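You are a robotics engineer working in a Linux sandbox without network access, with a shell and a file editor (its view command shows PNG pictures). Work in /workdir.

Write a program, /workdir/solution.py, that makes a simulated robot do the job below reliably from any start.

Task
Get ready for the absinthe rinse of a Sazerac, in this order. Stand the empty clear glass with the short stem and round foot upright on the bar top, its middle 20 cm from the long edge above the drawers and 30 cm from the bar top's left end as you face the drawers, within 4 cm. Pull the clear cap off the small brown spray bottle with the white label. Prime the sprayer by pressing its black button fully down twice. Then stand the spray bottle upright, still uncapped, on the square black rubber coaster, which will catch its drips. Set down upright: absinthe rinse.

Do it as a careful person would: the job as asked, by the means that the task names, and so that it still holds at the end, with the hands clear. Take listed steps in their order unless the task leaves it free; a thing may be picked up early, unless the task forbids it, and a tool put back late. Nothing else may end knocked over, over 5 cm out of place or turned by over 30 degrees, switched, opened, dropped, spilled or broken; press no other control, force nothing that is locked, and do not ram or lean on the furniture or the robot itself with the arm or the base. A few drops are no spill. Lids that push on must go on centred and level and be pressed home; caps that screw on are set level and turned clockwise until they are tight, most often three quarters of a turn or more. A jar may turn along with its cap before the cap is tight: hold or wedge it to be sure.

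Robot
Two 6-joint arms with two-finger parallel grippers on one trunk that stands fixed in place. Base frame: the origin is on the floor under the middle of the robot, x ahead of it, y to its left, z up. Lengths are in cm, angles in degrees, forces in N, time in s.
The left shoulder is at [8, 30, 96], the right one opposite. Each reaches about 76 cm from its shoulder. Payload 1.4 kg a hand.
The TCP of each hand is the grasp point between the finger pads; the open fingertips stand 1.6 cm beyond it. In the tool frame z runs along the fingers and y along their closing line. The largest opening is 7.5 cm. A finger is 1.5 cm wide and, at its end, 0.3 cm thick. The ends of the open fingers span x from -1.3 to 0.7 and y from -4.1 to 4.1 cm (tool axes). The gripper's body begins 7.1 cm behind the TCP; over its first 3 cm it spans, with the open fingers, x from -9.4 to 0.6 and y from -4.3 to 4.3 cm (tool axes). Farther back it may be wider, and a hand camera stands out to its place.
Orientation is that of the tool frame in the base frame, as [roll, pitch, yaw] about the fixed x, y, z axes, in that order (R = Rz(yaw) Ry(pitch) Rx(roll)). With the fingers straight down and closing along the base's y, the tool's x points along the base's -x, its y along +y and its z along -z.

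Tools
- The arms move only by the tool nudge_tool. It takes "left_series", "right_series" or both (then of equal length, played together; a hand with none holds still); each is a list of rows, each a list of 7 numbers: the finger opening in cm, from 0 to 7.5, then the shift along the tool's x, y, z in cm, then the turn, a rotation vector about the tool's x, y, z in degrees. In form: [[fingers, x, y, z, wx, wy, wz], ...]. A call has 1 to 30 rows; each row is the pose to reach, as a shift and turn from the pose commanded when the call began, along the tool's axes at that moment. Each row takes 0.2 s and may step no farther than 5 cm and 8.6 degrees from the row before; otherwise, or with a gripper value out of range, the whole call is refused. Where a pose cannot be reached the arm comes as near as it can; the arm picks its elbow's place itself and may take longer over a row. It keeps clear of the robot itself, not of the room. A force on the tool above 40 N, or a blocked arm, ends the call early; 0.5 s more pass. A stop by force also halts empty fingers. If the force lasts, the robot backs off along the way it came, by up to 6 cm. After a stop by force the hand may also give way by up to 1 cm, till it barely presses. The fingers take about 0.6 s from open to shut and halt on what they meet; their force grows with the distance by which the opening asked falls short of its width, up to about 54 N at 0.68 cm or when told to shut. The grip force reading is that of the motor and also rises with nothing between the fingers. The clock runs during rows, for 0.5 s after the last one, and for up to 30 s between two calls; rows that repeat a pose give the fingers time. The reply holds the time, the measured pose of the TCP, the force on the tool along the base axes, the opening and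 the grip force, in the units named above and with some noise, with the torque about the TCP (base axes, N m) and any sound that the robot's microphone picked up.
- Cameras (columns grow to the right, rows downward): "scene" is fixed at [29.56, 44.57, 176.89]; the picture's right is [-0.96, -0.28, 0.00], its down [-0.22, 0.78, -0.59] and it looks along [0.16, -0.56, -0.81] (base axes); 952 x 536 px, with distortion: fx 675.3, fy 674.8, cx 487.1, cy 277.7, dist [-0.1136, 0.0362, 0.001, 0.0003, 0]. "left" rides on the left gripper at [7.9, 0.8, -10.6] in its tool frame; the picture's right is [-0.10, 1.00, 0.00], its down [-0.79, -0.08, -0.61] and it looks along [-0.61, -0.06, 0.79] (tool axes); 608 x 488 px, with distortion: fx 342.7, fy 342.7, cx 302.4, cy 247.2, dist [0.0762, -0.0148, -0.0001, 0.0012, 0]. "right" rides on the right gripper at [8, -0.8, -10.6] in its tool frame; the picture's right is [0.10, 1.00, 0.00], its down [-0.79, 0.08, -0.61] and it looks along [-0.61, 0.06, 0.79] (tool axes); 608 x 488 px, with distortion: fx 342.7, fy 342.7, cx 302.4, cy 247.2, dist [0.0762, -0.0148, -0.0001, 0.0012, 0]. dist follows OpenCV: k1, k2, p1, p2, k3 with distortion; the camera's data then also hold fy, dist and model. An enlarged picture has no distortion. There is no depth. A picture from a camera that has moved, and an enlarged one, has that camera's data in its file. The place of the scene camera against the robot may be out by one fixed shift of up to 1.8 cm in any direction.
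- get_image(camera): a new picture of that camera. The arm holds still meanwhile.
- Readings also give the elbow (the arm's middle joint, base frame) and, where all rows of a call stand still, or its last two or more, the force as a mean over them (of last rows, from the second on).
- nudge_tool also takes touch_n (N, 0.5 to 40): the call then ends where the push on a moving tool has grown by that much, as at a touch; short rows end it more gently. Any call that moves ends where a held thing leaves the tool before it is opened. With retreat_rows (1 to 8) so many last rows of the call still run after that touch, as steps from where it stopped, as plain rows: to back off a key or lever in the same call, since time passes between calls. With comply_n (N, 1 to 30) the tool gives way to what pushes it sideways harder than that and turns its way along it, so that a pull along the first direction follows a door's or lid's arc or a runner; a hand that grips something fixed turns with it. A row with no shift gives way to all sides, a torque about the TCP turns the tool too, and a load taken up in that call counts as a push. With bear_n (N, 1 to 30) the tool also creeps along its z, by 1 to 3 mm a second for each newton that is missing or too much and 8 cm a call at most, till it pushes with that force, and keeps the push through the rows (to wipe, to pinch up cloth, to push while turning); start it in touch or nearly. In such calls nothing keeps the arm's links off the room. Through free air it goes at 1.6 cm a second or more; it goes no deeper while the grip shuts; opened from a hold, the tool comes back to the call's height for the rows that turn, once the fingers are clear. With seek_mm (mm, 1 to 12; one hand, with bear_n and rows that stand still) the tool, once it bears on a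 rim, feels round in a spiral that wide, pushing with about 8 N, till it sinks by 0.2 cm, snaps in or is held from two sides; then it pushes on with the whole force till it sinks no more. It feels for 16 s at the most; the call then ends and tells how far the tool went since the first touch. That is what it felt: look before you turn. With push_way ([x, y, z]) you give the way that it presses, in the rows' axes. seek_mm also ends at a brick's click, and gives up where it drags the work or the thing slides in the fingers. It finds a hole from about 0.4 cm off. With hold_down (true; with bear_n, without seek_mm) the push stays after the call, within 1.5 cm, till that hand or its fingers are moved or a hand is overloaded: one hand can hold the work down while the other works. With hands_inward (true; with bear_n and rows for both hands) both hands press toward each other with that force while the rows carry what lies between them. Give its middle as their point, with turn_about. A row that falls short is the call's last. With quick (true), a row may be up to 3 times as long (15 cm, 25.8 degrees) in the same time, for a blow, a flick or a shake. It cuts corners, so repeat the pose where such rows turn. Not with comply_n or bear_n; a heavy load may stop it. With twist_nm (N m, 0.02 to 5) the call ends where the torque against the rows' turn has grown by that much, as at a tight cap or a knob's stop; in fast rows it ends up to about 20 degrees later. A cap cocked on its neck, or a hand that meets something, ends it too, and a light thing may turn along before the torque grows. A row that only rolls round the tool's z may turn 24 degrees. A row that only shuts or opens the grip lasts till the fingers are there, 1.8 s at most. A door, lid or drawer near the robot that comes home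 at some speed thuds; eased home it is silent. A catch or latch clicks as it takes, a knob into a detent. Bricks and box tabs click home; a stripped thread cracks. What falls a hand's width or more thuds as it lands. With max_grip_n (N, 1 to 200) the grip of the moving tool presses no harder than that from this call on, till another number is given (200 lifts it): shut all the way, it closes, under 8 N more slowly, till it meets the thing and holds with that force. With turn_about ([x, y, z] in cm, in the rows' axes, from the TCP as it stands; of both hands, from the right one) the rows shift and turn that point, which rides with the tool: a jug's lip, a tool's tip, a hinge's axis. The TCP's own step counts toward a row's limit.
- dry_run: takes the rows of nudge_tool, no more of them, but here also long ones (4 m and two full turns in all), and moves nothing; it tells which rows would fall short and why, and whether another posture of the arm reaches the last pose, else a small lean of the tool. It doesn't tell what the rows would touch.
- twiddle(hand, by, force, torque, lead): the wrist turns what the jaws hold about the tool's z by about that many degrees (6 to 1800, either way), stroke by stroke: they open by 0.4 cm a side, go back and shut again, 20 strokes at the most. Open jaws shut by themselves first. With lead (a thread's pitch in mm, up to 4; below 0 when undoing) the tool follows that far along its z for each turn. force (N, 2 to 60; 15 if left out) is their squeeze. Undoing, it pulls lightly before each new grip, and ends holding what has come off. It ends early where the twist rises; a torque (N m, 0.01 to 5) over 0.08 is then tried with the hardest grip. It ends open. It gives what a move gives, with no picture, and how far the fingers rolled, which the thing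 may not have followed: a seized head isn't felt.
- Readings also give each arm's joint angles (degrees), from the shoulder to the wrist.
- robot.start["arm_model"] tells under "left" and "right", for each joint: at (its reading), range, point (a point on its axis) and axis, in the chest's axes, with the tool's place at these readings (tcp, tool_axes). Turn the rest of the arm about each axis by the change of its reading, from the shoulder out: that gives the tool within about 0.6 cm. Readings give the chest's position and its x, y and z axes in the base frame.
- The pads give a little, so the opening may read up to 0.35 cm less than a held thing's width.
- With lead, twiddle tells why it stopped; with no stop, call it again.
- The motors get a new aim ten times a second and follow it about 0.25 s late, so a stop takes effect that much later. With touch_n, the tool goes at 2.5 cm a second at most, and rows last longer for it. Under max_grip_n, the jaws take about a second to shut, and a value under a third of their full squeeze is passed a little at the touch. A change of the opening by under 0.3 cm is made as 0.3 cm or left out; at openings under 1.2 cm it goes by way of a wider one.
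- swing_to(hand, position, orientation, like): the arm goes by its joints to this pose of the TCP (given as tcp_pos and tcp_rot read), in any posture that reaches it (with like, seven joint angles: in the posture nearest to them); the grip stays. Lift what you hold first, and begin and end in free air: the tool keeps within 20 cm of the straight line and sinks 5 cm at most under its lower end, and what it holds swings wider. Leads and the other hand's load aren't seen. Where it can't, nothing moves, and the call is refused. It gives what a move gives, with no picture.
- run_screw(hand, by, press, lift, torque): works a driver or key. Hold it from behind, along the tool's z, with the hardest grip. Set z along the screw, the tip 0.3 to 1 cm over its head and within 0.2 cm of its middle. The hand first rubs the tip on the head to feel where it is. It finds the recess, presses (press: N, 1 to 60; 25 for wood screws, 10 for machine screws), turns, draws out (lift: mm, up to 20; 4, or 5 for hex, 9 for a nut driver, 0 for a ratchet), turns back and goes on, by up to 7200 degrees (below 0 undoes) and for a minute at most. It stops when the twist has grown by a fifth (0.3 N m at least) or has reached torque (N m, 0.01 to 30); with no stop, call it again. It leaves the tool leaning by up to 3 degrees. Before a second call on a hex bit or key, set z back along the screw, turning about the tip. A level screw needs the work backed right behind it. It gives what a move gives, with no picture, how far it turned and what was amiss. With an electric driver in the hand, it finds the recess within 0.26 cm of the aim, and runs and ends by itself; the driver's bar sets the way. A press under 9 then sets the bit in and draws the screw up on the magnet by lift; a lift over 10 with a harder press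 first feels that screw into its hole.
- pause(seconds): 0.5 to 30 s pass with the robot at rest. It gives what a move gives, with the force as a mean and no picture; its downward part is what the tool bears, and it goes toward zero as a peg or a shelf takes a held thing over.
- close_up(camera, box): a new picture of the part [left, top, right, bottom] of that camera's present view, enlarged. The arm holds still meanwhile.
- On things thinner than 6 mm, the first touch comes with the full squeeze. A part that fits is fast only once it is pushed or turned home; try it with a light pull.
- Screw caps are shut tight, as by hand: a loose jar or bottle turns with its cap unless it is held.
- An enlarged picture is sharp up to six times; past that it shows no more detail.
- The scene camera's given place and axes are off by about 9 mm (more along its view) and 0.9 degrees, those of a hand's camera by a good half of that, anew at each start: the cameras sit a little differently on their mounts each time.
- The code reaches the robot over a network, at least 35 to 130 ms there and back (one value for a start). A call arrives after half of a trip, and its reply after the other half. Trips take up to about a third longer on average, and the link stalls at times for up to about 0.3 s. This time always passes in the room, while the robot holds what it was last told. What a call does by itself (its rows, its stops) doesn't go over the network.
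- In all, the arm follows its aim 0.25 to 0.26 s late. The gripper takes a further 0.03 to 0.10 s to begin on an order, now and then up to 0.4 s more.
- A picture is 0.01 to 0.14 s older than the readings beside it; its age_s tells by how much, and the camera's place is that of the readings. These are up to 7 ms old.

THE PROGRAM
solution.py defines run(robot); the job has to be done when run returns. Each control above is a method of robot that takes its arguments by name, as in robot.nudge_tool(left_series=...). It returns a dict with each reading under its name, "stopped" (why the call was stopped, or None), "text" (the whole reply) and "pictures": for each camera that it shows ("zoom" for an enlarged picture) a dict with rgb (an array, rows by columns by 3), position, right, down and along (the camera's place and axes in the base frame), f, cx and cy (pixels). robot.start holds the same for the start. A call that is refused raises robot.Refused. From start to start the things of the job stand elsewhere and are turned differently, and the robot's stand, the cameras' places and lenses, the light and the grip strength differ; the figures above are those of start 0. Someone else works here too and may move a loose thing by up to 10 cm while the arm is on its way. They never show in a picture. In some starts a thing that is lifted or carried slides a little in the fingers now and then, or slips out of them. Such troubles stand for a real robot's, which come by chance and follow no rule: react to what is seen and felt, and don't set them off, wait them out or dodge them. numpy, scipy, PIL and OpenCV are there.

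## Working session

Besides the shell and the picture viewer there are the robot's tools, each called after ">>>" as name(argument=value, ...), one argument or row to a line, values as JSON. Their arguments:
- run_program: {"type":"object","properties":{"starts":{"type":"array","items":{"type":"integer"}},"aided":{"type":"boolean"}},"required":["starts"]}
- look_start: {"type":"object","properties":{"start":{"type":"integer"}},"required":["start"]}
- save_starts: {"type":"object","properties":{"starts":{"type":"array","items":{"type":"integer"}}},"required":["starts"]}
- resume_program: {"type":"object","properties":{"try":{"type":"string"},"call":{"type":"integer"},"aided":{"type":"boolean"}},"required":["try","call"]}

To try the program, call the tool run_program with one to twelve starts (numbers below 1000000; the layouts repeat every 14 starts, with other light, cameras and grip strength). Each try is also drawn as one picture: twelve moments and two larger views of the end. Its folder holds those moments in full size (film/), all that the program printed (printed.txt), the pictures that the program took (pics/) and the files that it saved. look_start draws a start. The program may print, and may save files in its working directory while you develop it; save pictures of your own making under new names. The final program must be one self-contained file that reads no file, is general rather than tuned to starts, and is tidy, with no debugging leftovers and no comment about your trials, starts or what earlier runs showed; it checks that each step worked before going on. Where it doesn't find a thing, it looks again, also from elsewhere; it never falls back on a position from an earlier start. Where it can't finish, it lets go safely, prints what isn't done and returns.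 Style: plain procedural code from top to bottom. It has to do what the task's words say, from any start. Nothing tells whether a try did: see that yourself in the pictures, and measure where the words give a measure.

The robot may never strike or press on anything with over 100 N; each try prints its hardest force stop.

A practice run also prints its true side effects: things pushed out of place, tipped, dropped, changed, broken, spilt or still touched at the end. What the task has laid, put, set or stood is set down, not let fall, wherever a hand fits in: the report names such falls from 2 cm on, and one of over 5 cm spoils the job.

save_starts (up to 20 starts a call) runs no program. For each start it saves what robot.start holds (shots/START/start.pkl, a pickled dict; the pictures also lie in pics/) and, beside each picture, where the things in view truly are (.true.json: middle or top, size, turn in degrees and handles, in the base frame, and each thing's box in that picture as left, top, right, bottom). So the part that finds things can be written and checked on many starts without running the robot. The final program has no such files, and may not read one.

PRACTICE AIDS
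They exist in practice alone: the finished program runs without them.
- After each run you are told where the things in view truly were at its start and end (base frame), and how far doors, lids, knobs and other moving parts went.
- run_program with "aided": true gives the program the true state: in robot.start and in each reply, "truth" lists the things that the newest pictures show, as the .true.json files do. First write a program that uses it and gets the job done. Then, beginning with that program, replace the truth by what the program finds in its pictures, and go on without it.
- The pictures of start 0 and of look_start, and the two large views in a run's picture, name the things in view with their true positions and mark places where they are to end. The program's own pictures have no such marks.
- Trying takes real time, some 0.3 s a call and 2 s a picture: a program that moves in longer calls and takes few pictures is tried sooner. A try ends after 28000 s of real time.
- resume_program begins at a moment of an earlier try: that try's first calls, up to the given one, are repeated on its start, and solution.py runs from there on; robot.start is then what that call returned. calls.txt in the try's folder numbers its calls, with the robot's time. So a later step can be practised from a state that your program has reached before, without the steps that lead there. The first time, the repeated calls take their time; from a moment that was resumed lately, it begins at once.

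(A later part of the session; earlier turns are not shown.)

```bash
cd /workdir && cat src/10_base.py src/60_job.py
```

```text
"""Absinthe rinse: place the glass, uncap and prime the atomiser, stand it on its coaster.

Lengths are in cm and angles in degrees, in the robot's base frame. A hand's pose is
(x, y, z, yaw, tilt): the fingers point towards `yaw`, raised by `tilt` from straight down,
and close along a level line.
"""
import contextlib

import cv2
import numpy as np
from scipy.optimize import least_squares
from scipy.sparse import csgraph, csr_matrix
from scipy.spatial import cKDTree
from scipy.spatial.transform import Rotation

BAR_Z, SLAB, COASTER_HEIGHT = 93.0, 4.0, 0.4
RADIUS = {'glass': 3.85, 'bottle': 1.95, 'cap': 1.0, 'coaster': 6.0, 'holder': 11.0}
HEIGHT = {'glass': 11.6, 'bottle': 12.3, 'cap': 2.3, 'holder': 24.0}
HANDS = ('left', 'right')
OUTWARD = {'left': 1.0, 'right': -1.0}
ARM_BASE = {'left': np.array([6.0, 30.0, 96.0]), 'right': np.array([6.0, -30.0, 96.0])}
UPPER_ARM, FOREARM, WRIST_LINK, ELBOW_KINK, LEAST_BEND = 26.4, 25.23, 7.39, 13.76, 8.0
WRIST_TO_TCP = np.array([4.35, 0.0, 16.66])
FRICTION = np.array([0.15, 0.55, 0.4, 0.3, 0.3, 0.25])
STIFFNESS = np.array([80.0, 80.0, 80.0, 10.0, 10.0, 10.0])
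MOST_TWIST, MOST_LEAD = 35.0, 20.5
OPEN = 7.5
UP = np.array([0.0, 0.0, 1.0])


# ---------------------------------------------------------------- kinematics

def turn(vector):
    return Rotation.from_rotvec(vector, degrees=True).as_matrix()


def heading(yaw):
    yaw = np.radians(yaw)
    return np.stack([np.cos(yaw), np.sin(yaw), 0 * yaw], -1)


def bearing(vector):
    return np.degrees(np.arctan2(vector[..., 1], vector[..., 0]))


def tool_axes(pose):
    ahead, tilt = heading(pose[..., 3]), np.radians(pose[..., 4:5])
    x = -np.cos(tilt) * ahead - np.sin(tilt) * UP
    z = np.sin(tilt) * ahead - np.cos(tilt) * UP
    return np.stack([x, np.cross(z, x), z], -1)


def joint_angles(hand, tcp, axes, least_bend=0.0):
    """The six joint angles for a tool pose, or for the nearest one where it is too far."""
    x, y, z = axes[..., 0], axes[..., 1], axes[..., 2]
    centre = tcp - axes @ WRIST_TO_TCP - ARM_BASE[hand]
    swing = bearing(centre)
    ahead, across = heading(swing), heading(swing + 90)
    side = np.arcsin(np.clip((z * across).sum(-1), -1, 1))
    pitch = np.arctan2((z * ahead).sum(-1), z[..., 2]) % (2 * np.pi)
    out = np.hypot(centre[..., 0], centre[..., 1]) - 2.0 - WRIST_LINK * np.sin(pitch)
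    high = centre[..., 2] - WRIST_LINK * np.cos(pitch)
    stretch = (out ** 2 + high ** 2 - UPPER_ARM ** 2 - FOREARM ** 2) / (2 * UPPER_ARM * FOREARM)
    bend = np.arccos(np.clip(stretch, -1, np.cos(np.radians(least_bend))))
    shoulder = np.arctan2(out, high) - np.arctan2(FOREARM * np.sin(bend), UPPER_ARM + FOREARM * np.cos(bend))
    elbow = bend + np.radians(ELBOW_KINK)
    back = -np.cos(pitch)[..., None] * ahead + np.sin(pitch)[..., None] * UP
    roll = np.arctan2((back * y).sum(-1), -(back * x).sum(-1))
    angles = [np.radians(swing), shoulder, elbow, pitch - shoulder - elbow, side, roll]
    return np.degrees(np.stack(angles, -1))


def arm_frames(hand, angles):
    """TCP and tool axes for joint angles, and the shoulder, elbow, wrist and wrist centre."""
    ahead, across = heading(angles[..., 0]), heading(angles[..., 0] + 90)
    shoulder, elbow, wrist, side, roll = (np.radians(angles[..., k:k + 1]) for k in range(1, 6))
    pitch = shoulder + elbow + wrist
    joints = [ARM_BASE[hand] + 2.0 * ahead]
    for length, slope in ((UPPER_ARM, shoulder), (FOREARM, shoulder + elbow - np.radians(ELBOW_KINK)),
                          (WRIST_LINK, pitch)):
        link = np.sin(slope) * ahead + np.cos(slope) * UP
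        joints.append(joints[-1] + length * link)
    z = np.cos(side) * link + np.sin(side) * across
    back = -np.cos(pitch) * ahead + np.sin(pitch) * UP
    x = -np.cos(roll) * back - np.sin(roll) * np.cross(z, back)
    axes = np.stack([x, np.cross(z, x), z], -1)
    return joints[-1] + axes @ WRIST_TO_TCP, axes, joints


def joint_errors(state, hand, angles):
    """By how much each joint truly stands off its reading: a steady offset and sag under gravity."""
    lever = np.sin(np.radians(np.cumsum(angles[..., 1:4], -1) - [0, ELBOW_KINK, 0]))
    torque = np.cumsum((lever * [8.5, 5.0, 1.4])[..., ::-1], -1)[..., ::-1]
    errors = np.zeros(angles.shape) + state['offsets'][hand]
    errors[..., 1:4] += state['sag'] * (torque - [9.0, 5.5, 0.9])
    return errors


def read_pose(reply, hand):
    axes = Rotation.from_euler('xyz', reply[hand + '_tcp_rot'], degrees=True).as_matrix()
    return np.array(reply[hand + '_tcp_pos'], float), axes


def read_angles(state, hand):
    return joint_angles(hand, *read_pose(state['reply'], hand))


def true_pose(state, hand):
    angles = read_angles(state, hand)
    tcp, axes, _ = arm_frames(hand, angles + joint_errors(state, hand, angles))
    yaw = bearing(axes[:, 1]) - 90
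    tilt = np.degrees(np.arctan2(axes[:, 2] @ heading(yaw), -axes[2, 2]))
    return np.array([*tcp, (yaw + 180) % 360 - 180, tilt])


def motor_angles(state, hand, poses):
    """The joint readings at which the hand truly has these poses."""
    angles = joint_angles(hand, poses[..., :3], tool_axes(poses), LEAST_BEND)
    return angles - joint_errors(state, hand, angles)


# ---------------------------------------------------------------- motion

def ask(state, control, **arguments):
    """Calls one of the robot's controls, and keeps its newest readings and what it heard."""
    reply = getattr(state['robot'], control)(**arguments)
    state['heard'] += str(reply.get('heard', ''))
    if 'left_tcp_pos' in reply:
        state['reply'] = reply
    if reply.get('stopped'):
        for hand in HANDS:
            take_stock(state, hand)
        raise InterruptedError(f"the robot {reply['stopped']}")
    return reply


def take_stock(state, hand):
    """Takes the arm's command to be where the arm stands, as it about is at the start and after a stop."""
    state['command'][hand] = read_pose(state['reply'], hand)
    state['aim'][hand], state['lead'][hand], state['press'][hand] = read_angles(state, hand), np.zeros(6), 0.0
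    state['unsure'].add(hand)


def make_sure(state, hand):
    """Rows count from the last command; where that is not known exactly, gives it outright. For free air only."""
    if hand in state['unsure']:
        tcp, axes = state['command'][hand]
        with contextlib.suppress(state['robot'].Refused):
            ask(state, 'swing_to', hand=hand, position=tcp.tolist(), like=list(state['reply'][hand + '_joint angles']),
                orientation=Rotation.from_matrix(axes).as_euler('xyz', degrees=True).tolist())
            state['unsure'].discard(hand)


def lead_for(lead, change):
    """Each joint's command leads by its friction in the way that the joint is to go."""
    return np.where(change > 0, np.maximum(lead, np.minimum(lead + 10 * change, FRICTION)),
                    np.minimum(lead, np.maximum(lead + 10 * change, -FRICTION)))


def windup(hand, angles):
    """How far each joint's command must lead for the hand to press down with 1 N."""
    tcp = arm_frames(hand, angles)[0]
    drops = tcp[..., None, 2] - arm_frames(hand, angles[..., None, :] + 0.01 * np.eye(6))[0][..., 2]
    return np.degrees(drops / 100 / np.radians(0.01) / STIFFNESS)


def strength(hand, angles):
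    """The most that the hand can press or pull with before its command leads so far that the arm counts as blocked."""
    tcp, axes, _ = arm_frames(hand, angles)
    led_tcp, led_axes, _ = arm_frames(hand, angles + windup(hand, angles))
    twist = np.degrees(np.linalg.norm(led_axes - axes, axis=(-2, -1)) / np.sqrt(2))
    return np.minimum(MOST_TWIST / twist, MOST_LEAD / np.linalg.norm(led_tcp - tcp, axis=-1))


def send(state, hand, angles, press=None):
    """Plays joint angles on one arm, a row each, while its downward force goes over to `press`."""
    press = state['press'][hand] if press is None else press
    forces = np.linspace(state['press'][hand], press, len(angles) + 1)[1:]
    state['press'][hand] = press
    commands = []
    for row, force in zip(angles, forces):
        state['lead'][hand] = lead_for(state['lead'][hand], row - state['aim'][hand])
        state['aim'][hand] = row
        commands.append(row + state['lead'][hand] + force * windup(hand, row))
    tcps, frames, _ = arm_frames(hand, np.array(commands))
    for first in range(0, len(tcps), 30):
        origin, axes = state['command'][hand]
        shifts = (tcps[first:first + 30] - origin) @ axes
        turns = Rotation.from_matrix(axes.T @ frames[first:first + 30]).as_rotvec(degrees=True)
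        rows = [[state['grip'][hand], *row] for row in np.round(np.hstack([shifts, turns]), 4).tolist()]
        reply = ask(state, 'nudge_tool', **{hand + '_series': rows})
        state['command'][hand] = tcps[first + len(rows) - 1], frames[first + len(rows) - 1]
        if any('out of reach' in key for key in reply):
            state['unsure'].add(hand)
            raise InterruptedError(f'the {hand} hand did not reach its aim')


def joint_path(hand, waypoints, step):
    """Rows through joint angles that start and end gently, at most about `step` cm or 2 `step` degrees apart."""
    fine = np.vstack([np.linspace(a, b, 12, endpoint=False) for a, b in zip(waypoints, waypoints[1:])] + [waypoints[-1]])
    tcps, frames, _ = arm_frames(hand, fine)
    turns = Rotation.from_matrix(frames[:-1].transpose(0, 2, 1) @ frames[1:]).magnitude()
    sizes = np.max([np.linalg.norm(np.diff(tcps, axis=0), axis=1), np.degrees(turns) / 2,
                    np.abs(np.diff(fine, axis=0)).max(1) / 3], 0)
    along = np.append(0, np.cumsum(sizes + 1e-9))
    count = int(along[-1] / step) + 3
    speeds = np.minimum(1.0, np.minimum(np.arange(1, count + 1), np.arange(count, 0, -1)) / 3)
    marks = along[-1] * np.cumsum(speeds) / speeds.sum()
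    return np.stack([np.interp(marks, along, column) for column in fine.T], 1)


def swing(state, hand, waypoints, step=3.5, press=None):
    """Moves through joint angles."""
    send(state, hand, joint_path(hand, [state['aim'][hand], *waypoints], step), press)


def move(state, hand, poses, step=1.0):
    """Moves through poses; those that follow each other are joined by straight lines."""
    poses = np.array(poses, float)
    poses[:, 3] = np.unwrap(poses[:, 3], period=360)
    fine = [np.linspace(a, b, 4, endpoint=False) for a, b in zip(poses, poses[1:])]
    swing(state, hand, motor_angles(state, hand, np.vstack(fine + [poses[-1]])), step)


def settle(state, hand, tolerance=0.12):
    """The soft joints stop short of their aim: lets the command lead further until the hand is there."""
    aim = state['aim'][hand]
    for _ in range(4):
        if np.linalg.norm(arm_frames(hand, aim)[0] - read_pose(state['reply'], hand)[0]) < tolerance:
            return
        lead, error = state['lead'][hand], np.clip(aim - read_angles(state, hand), -0.6, 0.6)
        lead = np.where(error > 0, np.maximum(lead + error, lead_for(lead, error)),
                        np.minimum(lead + error, lead_for(lead, error)))
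        state['lead'][hand] = np.clip(lead, -FRICTION - 0.8, FRICTION + 0.8)
        send(state, hand, [aim])


def bear(state, hand, force, rate=2.0):
    """Presses down with `force` N, or pulls up below zero, where the hand is aimed; `rate` N a row."""
    force = np.copysign(min(abs(force), strength(hand, state['aim'][hand])), force)
    count = int(abs(force - state['press'][hand]) / rate) + 1
    send(state, hand, [state['aim'][hand]] * count, force)


def relax(state, hand):
    """Brings the command back to where the arm stands, so that the hand pushes on nothing."""
    if abs(state['press'][hand]) > 3:
        bear(state, hand, np.copysign(3, state['press'][hand]))
    state['aim'][hand], state['lead'][hand] = read_angles(state, hand), np.zeros(6)
    send(state, hand, [state['aim'][hand]] * 2, 0.0)


def set_grip(state, hand, opening, force=30):
    state['grip'][hand] = float(opening)
    ask(state, 'nudge_tool', **{hand + '_series': [[float(opening), 0, 0, 0, 0, 0, 0]] * 3}, max_grip_n=force)


def grip_width(state, hand):
    return state['reply'][hand + '_grip_width']


def polar_pose(hand, swing, reach, z, tilt, skew=0.0):
    """A pose given from the arm's base; `swing` and `skew` count outward, away from the other arm."""
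    swing, skew = OUTWARD[hand] * swing, OUTWARD[hand] * skew
    return np.array([*(ARM_BASE[hand] + reach * heading(swing))[:2], z, swing + skew, tilt])


def new_state(robot):
    state = {'robot': robot, 'reply': robot.start, 'grip': dict.fromkeys(HANDS, OPEN), 'sag': np.zeros(3),
             'offsets': {hand: np.zeros(6) for hand in HANDS}, 'scene_error': np.zeros(7), 'mount': {},
             'mount_error': {hand: np.zeros(3) for hand in HANDS}, 'matched': [], 'command': {}, 'aim': {}, 'lead': {},
             'press': {}, 'low': dict.fromkeys(HANDS), 'unsure': set(), 'heard': '', 'at': {}}
    for hand in HANDS:
        take_stock(state, hand)
    return state


# ---------------------------------------------------------------- handling things

WEIGHT = {'glass': 2.0, 'bottle': 1.0}
GRIP_WIDTHS = {'glass': (6.0, 7.35), 'bottle': (3.3, 4.2), 'cap': (1.5, 2.05)}
SIDE_SHAPE = {'glass': 'glass from the side', 'bottle': 'bottle'}


def holds(state, hand, name):
    least, most = GRIP_WIDTHS[name]
    return least < grip_width(state, hand) < most


def must_sight(state, hand, shape, expected, halves):
    base = sight(state, hand, shape, expected, halves)
    if base is None:
        raise InterruptedError(f'the {hand} hand does not see the {shape} where it should be')
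    return base


def must_be_unmoved(state, names):
    if not unmoved(state, names):
        raise InterruptedError('something has been moved')


def come_down(state, hand, name, hold, yaw):
    """Comes down beside a standing thing in stages, and looks at each whether anything has been moved."""
    base = state['at'][name]
    clear = motor_angles(state, hand, clear_pose(hold, base, yaw))
    set_grip(state, hand, hold['opening'])
    state['low'][hand] = {'hold': hold, 'exit': None, 'carries': None}
    for rise, step in ((16.0, 3.5), (7.5, 1.5)):
        swing(state, hand, [raised(hand, clear, rise)], step)
        must_be_unmoved(state, THINGS)
    if not find(state, scene_view(state, [base], 12), name):
        must_sight(state, hand, SIDE_SHAPE[name], base, (5, 6, 1.2))
    swing(state, hand, [clear], 1.5)
    return must_sight(state, hand, SIDE_SHAPE[name], base, (5, 6, 1.2))


def come_opposite(state, hand, hold, yaw):
    """Comes down beside the top of the bottle that the other hand holds."""
    clear = motor_angles(state, hand, clear_pose(hold, state['at']['bottle'], yaw))
    set_grip(state, hand, hold['opening'])
    state['low'][hand] = {'hold': hold, 'exit': None, 'carries': None}
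    swing(state, hand, [raised(hand, clear)])
    must_be_unmoved(state, ['glass'])
    swing(state, hand, [clear], 1.5)
    return must_sight(state, hand, 'bottle', state['at']['bottle'], (1.6, 1.6, 1.2))


def reach(state, hand, base, yaw, back=0.0):
    """Goes straight to the hold on a thing, or to `back` cm short of it."""
    low = state['low'][hand]
    low['exit'] = clear_pose(low['hold'], base, yaw)
    move(state, hand, [true_pose(state, hand), hold_pose(low['hold'], base, yaw, back)], 0.8)
    settle(state, hand)


def go_in(state, hand, base, yaw, shape, halves=(0.8, 0.8, 0.8)):
    """Lines the hand up by sight just before the thing and goes in to the hold; returns where it sees the foot."""
    for _ in range(3):
        reach(state, hand, base, yaw, state['low'][hand]['hold']['stand_off'] / 2.5)
        aimed, base = base, must_sight(state, hand, shape, base, halves)
        if abs((base - aimed) @ heading(yaw + 90)) < 0.3:
            break
    reach(state, hand, base, yaw)
    return base


def back_out(state, hand):
    """Backs a hand away from the thing that it was at, raises it and parks it."""
    low = state['low'][hand]
    if low:
        if low['exit'] is not None:
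            move(state, hand, [true_pose(state, hand), low['exit']], 0.8)
            low['exit'] = None
        lowest = body(state, hand, state['aim'][hand])[0][:18, 2].min()
        swing(state, hand, [raised(hand, state['aim'][hand], max(BAR_Z + 19 - lowest, 0))], 2.0)
        state['low'][hand] = None
    park(state, hand)


def take(state, hand, name, hold, yaw, force):
    """Grips a standing thing, following it if a finger has brushed it on; returns where the hand sees its foot."""
    base = go_in(state, hand, come_down(state, hand, name, hold, yaw), yaw, SIDE_SHAPE[name])
    seen = must_sight(state, hand, SIDE_SHAPE[name], base, (1.6, 0.8, 0.4))
    if (seen - base) @ heading(yaw) > 0.6:
        base = np.append(seen[:2], base[2])
        reach(state, hand, base, yaw)
    set_grip(state, hand, 0, force)
    if not holds(state, hand, name):
        raise InterruptedError(f'the {name} is not between the fingers')
    return base


def held_foot(state, hand):
    """Where the foot of the carried thing is if it has not slid in the fingers."""
    hold, here = state['low'][hand]['hold'], true_pose(state, hand)
    return here[:3] + hold['short'] * heading(here[3]) - hold['height'] * UP


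def foot_height(state, hand):
    """How high the carried thing hangs over the bar top; by sight, since it may have slid."""
    low, foot = state['low'][hand], held_foot(state, hand)
    seen = sight(state, hand, SIDE_SHAPE[low['carries']], foot, (1.6, 0.8, 2.0)) if low['carries'] != 'cap' else None
    return (foot if seen is None else seen)[2] - low['floor']


def set_down(state, hand):
    """Lowers the carried thing until it stands, and lets go of it."""
    here = true_pose(state, hand)
    move(state, hand, [here, here - [0, 0, max(foot_height(state, hand) - 0.3, 0), 0, 0]], 0.5)
    bear(state, hand, 2.5, 0.7)
    let_go(state, hand)


def let_go(state, hand):
    """Opens the hand with no push left in the arm; its way out is then straight back, as far as there is room."""
    low = state['low'][hand]
    relax(state, hand)
    set_grip(state, hand, max(low['hold']['opening'], min(grip_width(state, hand) + 1.5, OPEN)))
    if low['carries']:
        here = true_pose(state, hand)
        backs = np.linspace(low['hold']['stand_off'], 0, 5)[:, None]
        poses = here + np.hstack([HOVER * UP - backs * heading(here[3]), 0 * backs, 0 * backs])
        angles = motor_angles(state, hand, poses)
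        room = arm_room(state, hand, angles, grip_width(state, hand), without(state['at'], low['carries']))
        state['at'][low['carries']] = np.append(held_foot(state, hand)[:2], BAR_Z)
        low.update(exit=poses[np.minimum(np.minimum(room, joint_room(angles) + 0.3), 0.3).argmax()], carries=None)


def carry(state, name, route):
    """Picks a thing up, carries it over the bar top along the route, leg by leg, and sets it down."""
    hand, hold, yaws = route['hand'], route['hold'], route['yaws']
    base = take(state, hand, name, hold, yaws[0], 30)
    bases = np.vstack([np.append(base[:2], BAR_Z), route['bases'][1:]])
    poses = hold_pose(hold, bases, yaws, up=base[2] - BAR_Z + CARRY)
    for _ in range(2):
        poses[1:-1] = (poses[:-2] + 2 * poses[1:-1] + poses[2:]) / 4
    state['low'][hand].update(carries=name, floor=base[2])
    bear(state, hand, -WEIGHT[name], 1.0)
    move(state, hand, [true_pose(state, hand), poses[0]], 0.6)
    along = np.append(0, np.cumsum(np.linalg.norm(np.diff(bases, axis=0), axis=1)))
    others = [other for other in THINGS if other != name]
    for leg in np.array_split(np.arange(len(poses)), int(along[-1] / LEG) + 1):
        if not holds(state, hand, name):
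            raise InterruptedError(f'the {name} has slid out of its hold')
        if not unmoved(state, others):
            things = without(state['at'], name)
            if (carrying_room(state, hand, hold, name, bases[leg[0]:], yaws[leg[0]:], things).min() < 0.7
                    or np.isinf(docking(state, hand, hold, bases[-1:], yaws[-1:], things)[0])):
                raise InterruptedError('something has been moved into the way')
        poses[:, 2] += np.clip(CARRY - 1 - foot_height(state, hand), 0, 1)
        move(state, hand, poses[leg], 1.2)
    settle(state, hand, 0.3)
    set_down(state, hand)
    back_out(state, hand)


def pull_cap(state, holder, yaw):
    """While the holder bears the bottle down on the bar top, the other hand pulls the cap off and stands it aside."""
    hand = OTHER[holder]
    place, place_yaw = cap_place(state, hand, yaw)
    base = go_in(state, hand, come_opposite(state, hand, CAP_HOLD, yaw), yaw, 'bottle')
    set_grip(state, hand, 0, 30)
    if not holds(state, hand, 'cap'):
        raise InterruptedError('the cap is not between the fingers')
    height = true_pose(state, hand)[2]
    for force in range(4, int(-CAP_HOLD['load']) + 1, 2):
        bear(state, holder, force + 3)
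        bear(state, hand, -force)
        if true_pose(state, hand)[2] - height > 2.2 + 0.08 * force:
            break
    else:
        raise InterruptedError('the cap does not come off')
    state['low'][hand]['exit'] = None
    free = motor_angles(state, hand, hold_pose(CAP_HOLD, base, yaw, 3, 3.5))
    send(state, hand, np.linspace(state['aim'][hand], free, force // 2 + 3)[1:], 0.0)
    bear(state, holder, 5)
    if not holds(state, hand, 'cap'):
        raise InterruptedError('the fingers lost the cap')
    above = motor_angles(state, hand, hold_pose(CAP_DOWN_HOLD, place, place_yaw, up=base[2] - BAR_Z + 1.5))
    state['low'][hand].update(hold=CAP_DOWN_HOLD, carries='cap', floor=base[2])
    swing(state, hand, [raised(hand, above, 12), above], 2.0)
    settle(state, hand, 0.3)
    set_down(state, hand)
    back_out(state, hand)


def presses(state):
    """How often the button was heard to go down."""
    return state['heard'].count('click')


def prime(state, hand, yaw):
    """Presses the button with the flat underside of the shut fingers, harder until it clicks and then home."""
    go_in(state, hand, come_opposite(state, hand, BUTTON_HOLD, yaw), yaw, 'sprayer', (0, 0.8, 0.8))
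    for done in range(presses(state), 2):
        for force in range(2, int(BUTTON_HOLD['load']) + 1, 2):
            bear(state, hand, force)
            if presses(state) > done:
                bear(state, hand, min(1.35 * force + 4, BUTTON_HOLD['load']), 1.5)
                break
        bear(state, hand, 0)
        settle(state, hand, 0.25)
        if presses(state) == done:
            raise InterruptedError('the button did not click')
    back_out(state, hand)


def stand_clear(state):
    """Sets down what is carried, lets go and parks both hands; the one that holds the bottle for the other goes last."""
    for hand in sorted(HANDS, key=lambda each: bool(state['low'][each]) and state['low'][each]['hold'] is BODY_HOLD):
        low = state['low'][hand]
        if low and low['carries'] and holds(state, hand, low['carries']):
            set_down(state, hand)
        elif low and (low['carries'] or low['exit'] is not None):
            let_go(state, hand)
        back_out(state, hand)


# ---------------------------------------------------------------- the job

STEPS = ('stand the glass in its place', 'pull the cap off', 'press the button twice', 'stand the bottle on the coaster')
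ROUNDS = 18


def uncapped(state):
    """Whether the cap was heard to pop off, or has been carried away."""
    return 'pop' in state['heard'] or 'cap' in state['at']


def to_do(state):
    """The steps that are not done yet, in their order."""
    glass, bottle, coaster = (state['at'].get(name, np.nan) for name in THINGS)
    done = (np.linalg.norm(glass - state.get('goal', np.nan)) < 1.5, uncapped(state), presses(state) >= 2,
            np.linalg.norm(bottle - coaster) < 1.6)
    return [step for step, is_done in zip(STEPS, done) if not is_done]


def do_step(state, step):
    if step == STEPS[0]:
        carry(state, *glass_plan(state))
    elif step == STEPS[-1]:
        trips = trips_to(state, 'bottle', state['at']['coaster'], without(state['at'], 'bottle'))[1]
        if not trips:
            raise RuntimeError('the bottle cannot be carried to the coaster')
        carry(state, 'bottle', trips[0])
    else:
        holder, yaw, other_yaw, route = work_plan(state)
        if route:
            carry(state, 'bottle', route)
            return
        take(state, holder, 'bottle', BODY_HOLD, yaw, 45)
        bear(state, holder, 6)
        if not uncapped(state):
            pull_cap(state, holder, other_yaw)
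        prime(state, OTHER[holder], other_yaw)
        stand_clear(state)


def run(robot):
    state = new_state(robot)
    for _ in range(ROUNDS):
        try:
            stand_clear(state)
            if 'goal' not in state:
                survey(state)
            look(state)
            if not to_do(state):
                print('Done.')
                return
            do_step(state, to_do(state)[0])
        except (InterruptedError, robot.Refused) as trouble:
            print(f'Beginning the step anew: {trouble}.')
        except RuntimeError as trouble:
            print(f'Giving up: {trouble}.')
            break
    for _ in range(3):
        with contextlib.suppress(InterruptedError, robot.Refused):
            stand_clear(state)
    print('Not done: ' + '; '.join(to_do(state) or ['the last look at the result']) + '.')
```

```bash
cd /workdir && cat src/15_body.py src/20_camera.py
```

```text
# ---------------------------------------------------------------- the robot's body

FINGER_BALLS = np.array([(-0.1, 0.1, 0.8, 0.9), (-0.7, 0.3, -1.2, 1.5), (-1.0, 1.2, -3.6, 1.9),
                         (-4.0, 1.4, -4.3, 1.9), (-7.4, 1.4, -4.8, 2.0)])
PALM_BALLS = np.array([(-1.8, 2.3, -7.6, 2.8), (-1.8, -2.3, -7.6, 2.8), (-6.8, 2.3, -7.6, 2.8),
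                       (-6.8, -2.3, -7.6, 2.8), (-4.35, 0, -12, 3.5), (-9.5, 0, -16.7, 3.8)])
CAMERA_BALLS = np.array([(1.0, 0, -12.2, 1.3), (3.6, 0, -12.2, 1.3), (6.2, 0, -12.2, 1.3), (9.1, 0, -12.2, 1.9)])


def body(state, hand, angles, opening=OPEN):
    """Centres and radii of balls that cover an arm with its hand, where they truly are at these joint readings."""
    angles = angles + joint_errors(state, hand, angles)
    tcp, axes, (shoulder, elbow, wrist, centre) = arm_frames(hand, angles)
    slope = np.radians(angles[..., 1:2] + angles[..., 2:3])
    knee = wrist - 24.5 * (np.sin(slope) * heading(angles[..., 0]) + np.cos(slope) * UP)
    finger = FINGER_BALLS + [0, opening / 2, 0, 0]
    balls = np.vstack([finger, finger * [1, -1, 1, 1], PALM_BALLS, CAMERA_BALLS])
    links = [np.linspace(a, b, count, endpoint=False, axis=-2)
             for a, b, count in ((centre, wrist, 2), (wrist, knee, 6), (knee, elbow, 1), (elbow, shoulder, 5))]
    centres = np.concatenate([tcp[..., None, :] + balls[:, :3] @ axes.swapaxes(-1, -2), *links], -2)
    return centres, np.append(balls[:, 3], [3.8] * 14)


# ---------------------------------------------------------------- pictures

def as_view(picture):
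    """A picture without distortion, with its lens matrix and its camera's stated place and axes."""
    lens = np.array([[picture['f'], 0, picture['cx']], [0, picture.get('fy', picture['f']), picture['cy']], [0, 0, 1]])
    rgb = np.ascontiguousarray(picture['rgb'])
    if 'dist' in picture:
        maps = cv2.initUndistortRectifyMap(lens, np.asarray(picture['dist'], float), None, lens,
                                           rgb.shape[1::-1], cv2.CV_32FC1)
        rgb = cv2.remap(rgb, *maps, cv2.INTER_CUBIC, borderMode=cv2.BORDER_REPLICATE)
    axes = Rotation.from_matrix(np.stack([picture['right'], picture['down'], picture['along']], 1)).as_matrix()
    return {'rgb': rgb, 'lens': lens, 'axes': axes, 'place': np.array(picture['position'], float)}


def project(view, points):
    seen = (points - view['place']) @ (view['lens'] @ view['axes'].T).T
    return seen[..., :2] / np.maximum(seen[..., 2:], 1e-3)


def on_bar(view, pixels):
    """Where the rays through these pixels meet the plane of the bar top."""
    rays = (pixels - view['lens'][:2, 2]) / np.diag(view['lens'])[:2] @ view['axes'][:, :2].T + view['axes'][:, 2]
    return view['place'] + rays * (BAR_Z - view['place'][2]) / np.minimum(rays[..., 2:], -1e-3)


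def bar_to_pixels(view):
    return view['lens'] @ view['axes'].T @ np.column_stack([np.eye(3)[:, :2], BAR_Z * UP - view['place']])


def sample(image, pixels, outside=0.0):
    pixels = np.clip(pixels, -1e4, 1e4).astype(np.float32)
    flat = pixels.reshape(-1, pixels.shape[-2], 2)
    parts = [cv2.remap(image, flat[k:k + 30000], None, cv2.INTER_LINEAR, borderValue=(outside,) * 4)
             for k in range(0, len(flat), 30000)]
    return np.concatenate(parts).reshape(pixels.shape[:-1] + image.shape[2:])


def blur(image, sigma):
    return cv2.GaussianBlur(image, (0, 0), sigma)


def edge_field(rgb, sigma, floor=0.02):
    """Edge direction at each pixel as a doubled angle, its length near 1 on the crest of any clear edge."""
    level = blur(np.log(rgb.astype(np.float32) + 20), sigma)
    gx, gy = (cv2.Sobel(level, cv2.CV_32F, *order, scale=sigma / 8) for order in ((1, 0), (0, 1)))
    tensor = blur(np.stack([(gx * gx - gy * gy).mean(2), (2 * gx * gy).mean(2), (gx * gx + gy * gy).mean(2)], 2),
                  0.7 * sigma)
    crest = cv2.dilate(tensor[..., 2], np.ones((2 * int(1.5 * sigma + 1) + 1,) * 2, np.uint8))
    return tensor[..., :2] / (crest[..., None] + floor ** 2)


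def edge_support(view, field, points, tangents):
    """For each point of an outline: 1 where an edge runs along it, -1 across it, 0 without one."""
    pixels = project(view, points)
    along = project(view, points + 0.05 * tangents) - pixels
    dx, dy = along[..., 0], along[..., 1]
    found = sample(field, pixels)
    return (found[..., 0] * (dy * dy - dx * dx) - found[..., 1] * 2 * dx * dy) / (dx * dx + dy * dy + 1e-9)


def grid(centre, halves, steps):
    spans = [middle + step * np.arange(-round(half / step), round(half / step) + 1)
             for middle, half, step in zip(centre, halves, steps)]
    return np.stack(np.meshgrid(*spans, indexing='ij'), -1).reshape(-1, len(spans))


def enlarged(state, box):
    return as_view(ask(state, 'close_up', camera='scene', box=box)['pictures']['zoom'])


def scene_mosaic(state):
    """The scene camera's whole view at twice its sharpness, from four enlarged pictures."""
    height, width = state['robot'].start['pictures']['scene']['rgb'].shape[:2]
    wide, high = int(0.525 * width), int(0.525 * height)
    tiles = [enlarged(state, [left, top, left + wide, top + high])
             for left in (0, width - wide) for top in (0, height - high)]
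    f = max(tile['lens'][0, 0] for tile in tiles)
    corners = np.vstack([(np.array([(0, 0), tile['rgb'].shape[1::-1]]) - tile['lens'][:2, 2]) * f / tile['lens'][0, 0]
                         for tile in tiles])
    lens = np.array([[f, 0, -corners[:, 0].min()], [0, f, -corners[:, 1].min()], [0, 0, 1]])
    rgb = np.zeros((int(np.ptp(corners[:, 1])), int(np.ptp(corners[:, 0])), 3), np.uint8)
    for border in (cv2.BORDER_REPLICATE, cv2.BORDER_TRANSPARENT):
        for tile in tiles:
            cv2.warpAffine(tile['rgb'], (lens @ np.linalg.inv(tile['lens']))[:2], rgb.shape[1::-1], rgb,
                           cv2.INTER_LINEAR, border)
    state['scene_stated'] = tiles[0]['place'], tiles[0]['axes']
    return corrected_scene(state, {'rgb': rgb, 'lens': lens})


def corrected_scene(state, view):
    """The scene camera's view placed by the calibration: its own error, and the trunk's turn."""
    error, (place, axes) = state['scene_error'], state['scene_stated']
    trunk = turn(error[6] * UP)
    return dict(view, axes=trunk @ turn(error[:3]) @ axes, place=trunk @ (place + error[3:6]))


def scene_view(state, places, margin):
    """A new picture from the scene camera, enlarged to these places with `margin` cm around them."""
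    whole = corrected_scene(state, as_view(state['robot'].start['pictures']['scene']))
    corners = np.array(places)[:, None] + grid((0, 0, 6), (margin, margin, 6), (margin, margin, 6))
    pixels, size = project(whole, corners.reshape(-1, 3)), np.array(whole['rgb'].shape[1::-1])
    half = min((np.ptp(pixels, axis=0) / size).max(), 1) * size / 2
    middle = np.clip((pixels.min(0) + pixels.max(0)) / 2, half, size - half)
    return corrected_scene(state, enlarged(state, [int(side) for side in (*middle - half, *middle + half)]))


def hand_view(state, hand):
    """A new picture from a hand, placed by the calibration as it stands."""
    view = as_view(ask(state, 'get_image', camera=hand)['pictures'][hand])
    tcp, axes = read_pose(state['reply'], hand)
    if hand not in state['mount']:
        state['mount'][hand] = (view['place'] - tcp) @ axes, axes.T @ view['axes']
    return placed(state, dict(view, hand=hand, angles=joint_angles(hand, tcp, axes)))


def placed(state, view, play=0.0):
    hand = view['hand']
    tcp, axes, _ = arm_frames(hand, view['angles'] + joint_errors(state, hand, view['angles']) + play)
    place, mount_axes = state['mount'][hand]
    twist = turn(state['mount_error'][hand])
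    return dict(view, tcp=tcp, tool=axes, axes=axes @ twist @ mount_axes,
                place=tcp + axes @ (FINGERTIPS + twist @ (place - FINGERTIPS)))


# ---------------------------------------------------------------- calibration

FINGERTIPS = np.array([0.6, 0.0, 1.6])
FINGER_EDGES = np.array([[[0.6, 0.0, 1.6], [-0.88, 0.0, 1.6]], [[-0.88, 0.0, 1.6], [-4.3, 0.0, -3.58]],
                         [[0.7, 0.13, 1.6], [0.7, 0.63, -1.24]], [[0.7, 0.63, -1.24], [0.7, 1.58, -3.5]]])


def fit_mount(state, hand, views):
    """Finds where the camera sits on its hand from the outline of the open fingers."""
    share = np.linspace(0.1, 0.9, 10)[:, None, None]
    spans = FINGER_EDGES[:, 1] - FINGER_EDGES[:, 0]
    points = (FINGER_EDGES[:, 0] + share * spans).reshape(-1, 3) + [0, OPEN / 2 + 0.06, 0]
    tangents = np.tile(spans / np.linalg.norm(spans, axis=1, keepdims=True), (len(share), 1))
    points, tangents = (np.vstack([part, part * [1, -1, 1]]) for part in (points, tangents))
    place, axes = state['mount'][hand]
    view = {'lens': views[0]['lens'], 'place': place, 'axes': axes}
    shift = np.zeros(3)
    for sigma, floor, halves, steps in ((2.0, 0.02, (1.5, 1.5, 2.4), (0.1, 0.1, 0.2)),
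                                        (0.8, 0.08, (0.16, 0.16, 0.4), (0.02, 0.02, 0.04))):
        field = np.mean([edge_field(each['rgb'], sigma, floor) for each in views], 0)
        shifts = shift + grid(np.zeros(3), halves, steps) @ axes.T
        shift = shifts[edge_support(view, field, points - shifts[:, None], tangents).mean(1).argmax()]
    state['mount'][hand] = place + shift, axes


def speckle(grey, fine, coarse):
    detail = blur(grey, fine) - blur(grey, coarse)
    return detail / np.sqrt(blur(detail * detail, 2 * coarse) + 1e-4)


def log_grey(rgb):
    return np.log(cv2.cvtColor(rgb, cv2.COLOR_RGB2GRAY).astype(np.float32) + 15)


def match_patches(scene, view, radius, fine, half_w, half_h):
    """Pairs of pixels (hand picture, scene picture) that show the same patch of the stone."""
    grey = log_grey(view['rgb'])
    height, width = grey.shape
    to_scene = bar_to_pixels(scene) @ np.linalg.inv(bar_to_pixels(view))
    size = (width + 2 * radius, height + 2 * radius)
    stretched = to_scene @ np.array([[1, 0, -radius], [0, 1 / 3, -radius - 1 / 3], [0, 0, 1]])
    expected = cv2.warpPerspective(log_grey(scene['rgb']), stretched, (size[0], 3 * size[1]),
                                   flags=cv2.INTER_LINEAR | cv2.WARP_INVERSE_MAP, borderMode=cv2.BORDER_REPLICATE)
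    expected = speckle(cv2.resize(expected, size, interpolation=cv2.INTER_AREA), fine, 5 * fine)
    seen = speckle(grey, fine, 5 * fine)
    centres = np.mgrid[half_w + 12:width - half_w - 12:26, half_h + 10:height - half_h:22].reshape(2, -1).T
    pairs = []
    for u, v in centres[np.linalg.norm(on_bar(view, centres) - view['place'], axis=1) < 65]:
        scores = cv2.matchTemplate(expected[v - half_h:v + half_h + 2 * radius, u - half_w:u + half_w + 2 * radius],
                                   seen[v - half_h:v + half_h, u - half_w:u + half_w], cv2.TM_CCOEFF_NORMED)
        _, best, _, (i, j) = cv2.minMaxLoc(scores)
        if best > 0.35 and 0 < i < 2 * radius and 0 < j < 2 * radius:
            di, dj = ((a - c) / (2 * (a - 2 * b + c) - 1e-9) for a, b, c in (scores[j, i - 1:i + 2], scores[j - 1:j + 2, i]))
            there = to_scene @ [u + i + di - radius, v + j + dj - radius, 1]
            pairs.append([u, v, *there[:2] / there[2]])
    return np.array(pairs).reshape(-1, 4)


def match_stone(scene, view):
    """Matches the bar top's speckle between a hand picture and the scene, coarse to fine."""
    for radius, fine, half_w, half_h, tolerance in ((80, 2.0, 32, 22, 6.0), (20, 1.5, 24, 16, 3.0),
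                                                    (6, 1.2, 24, 16, 1.5)):
        pairs = match_patches(scene, view, radius, fine, half_w, half_h)
        if len(pairs) < 15:
            return None
        points = on_bar(scene, pairs[:, 2:])
        agree = cv2.findHomography(points[:, :2], pairs[:, :2], cv2.RANSAC, tolerance, maxIters=4000)[1].ravel() > 0
        if agree.sum() < 15:
            return None
        pairs, points = pairs[agree], points[agree]

        def shifted(change, view=view):
            return dict(view, axes=turn(change[:3]) @ view['axes'], place=view['place'] + change[3:])

        view = shifted(least_squares(lambda change: np.append(project(shifted(change), points) - pairs[:, :2],
                                                              0.2 * change), np.zeros(6), loss='soft_l1').x)
    return pairs[np.linspace(0, len(pairs) - 1, min(len(pairs), 60)).astype(int)] if len(pairs) >= 30 else None


def calibrate(state):
    """Fits the scene camera's place and the arms' joint offsets to all matched hand pictures."""
    views = state['matched']
    shared = [0.6] * 3 + [1.5] * 3 + [2.5] + [0.06, 0.15, 0.5] + ([2.0] * 6 + [0.35] * 3) * 2
    count, spread = len(shared), np.array(shared + [0.25, 0.1, 0.1, 0.15, 0.2, 0.25] * len(views))

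    def adopt(values):
        state['scene_error'], state['sag'] = values[:7], values[7:10]
        for hand, own in zip(HANDS, values[10:count].reshape(2, 9)):
            state['offsets'][hand], state['mount_error'][hand] = own[:6], own[6:]
        state['scene'] = corrected_scene(state, state['scene'])

    def misfit(values):
        adopt(values)
        plays = values[count:].reshape(-1, 6)
        return np.concatenate([(project(placed(state, view, play), on_bar(state['scene'], view['pairs'][:, 2:]))
                                - view['pairs'][:, :2]).ravel() for view, play in zip(views, plays)])

    values = np.zeros(len(spread))
    owner = np.repeat(np.arange(len(views)), [2 * len(view['pairs']) for view in views])
    for _ in range(5):
        errors = misfit(values)
        slopes = np.zeros((len(errors), len(values)))
        for k in range(count + 6):
            nudged = values.copy()
            nudged[k if k < count else slice(k, None, 6)] += 0.01
            slopes[np.arange(len(errors)), k if k < count else k + 6 * owner] = (misfit(nudged) - errors) / 0.01
        weights = 1 / np.hypot(1, errors / (3 * np.median(np.abs(errors)) + 0.3))
        values = values - np.linalg.solve(slopes.T @ (slopes * weights[:, None]) + np.diag(spread ** -2),
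                                          slopes.T @ (errors * weights) + values / spread ** 2)
    return np.median(np.abs(misfit(values)))
```

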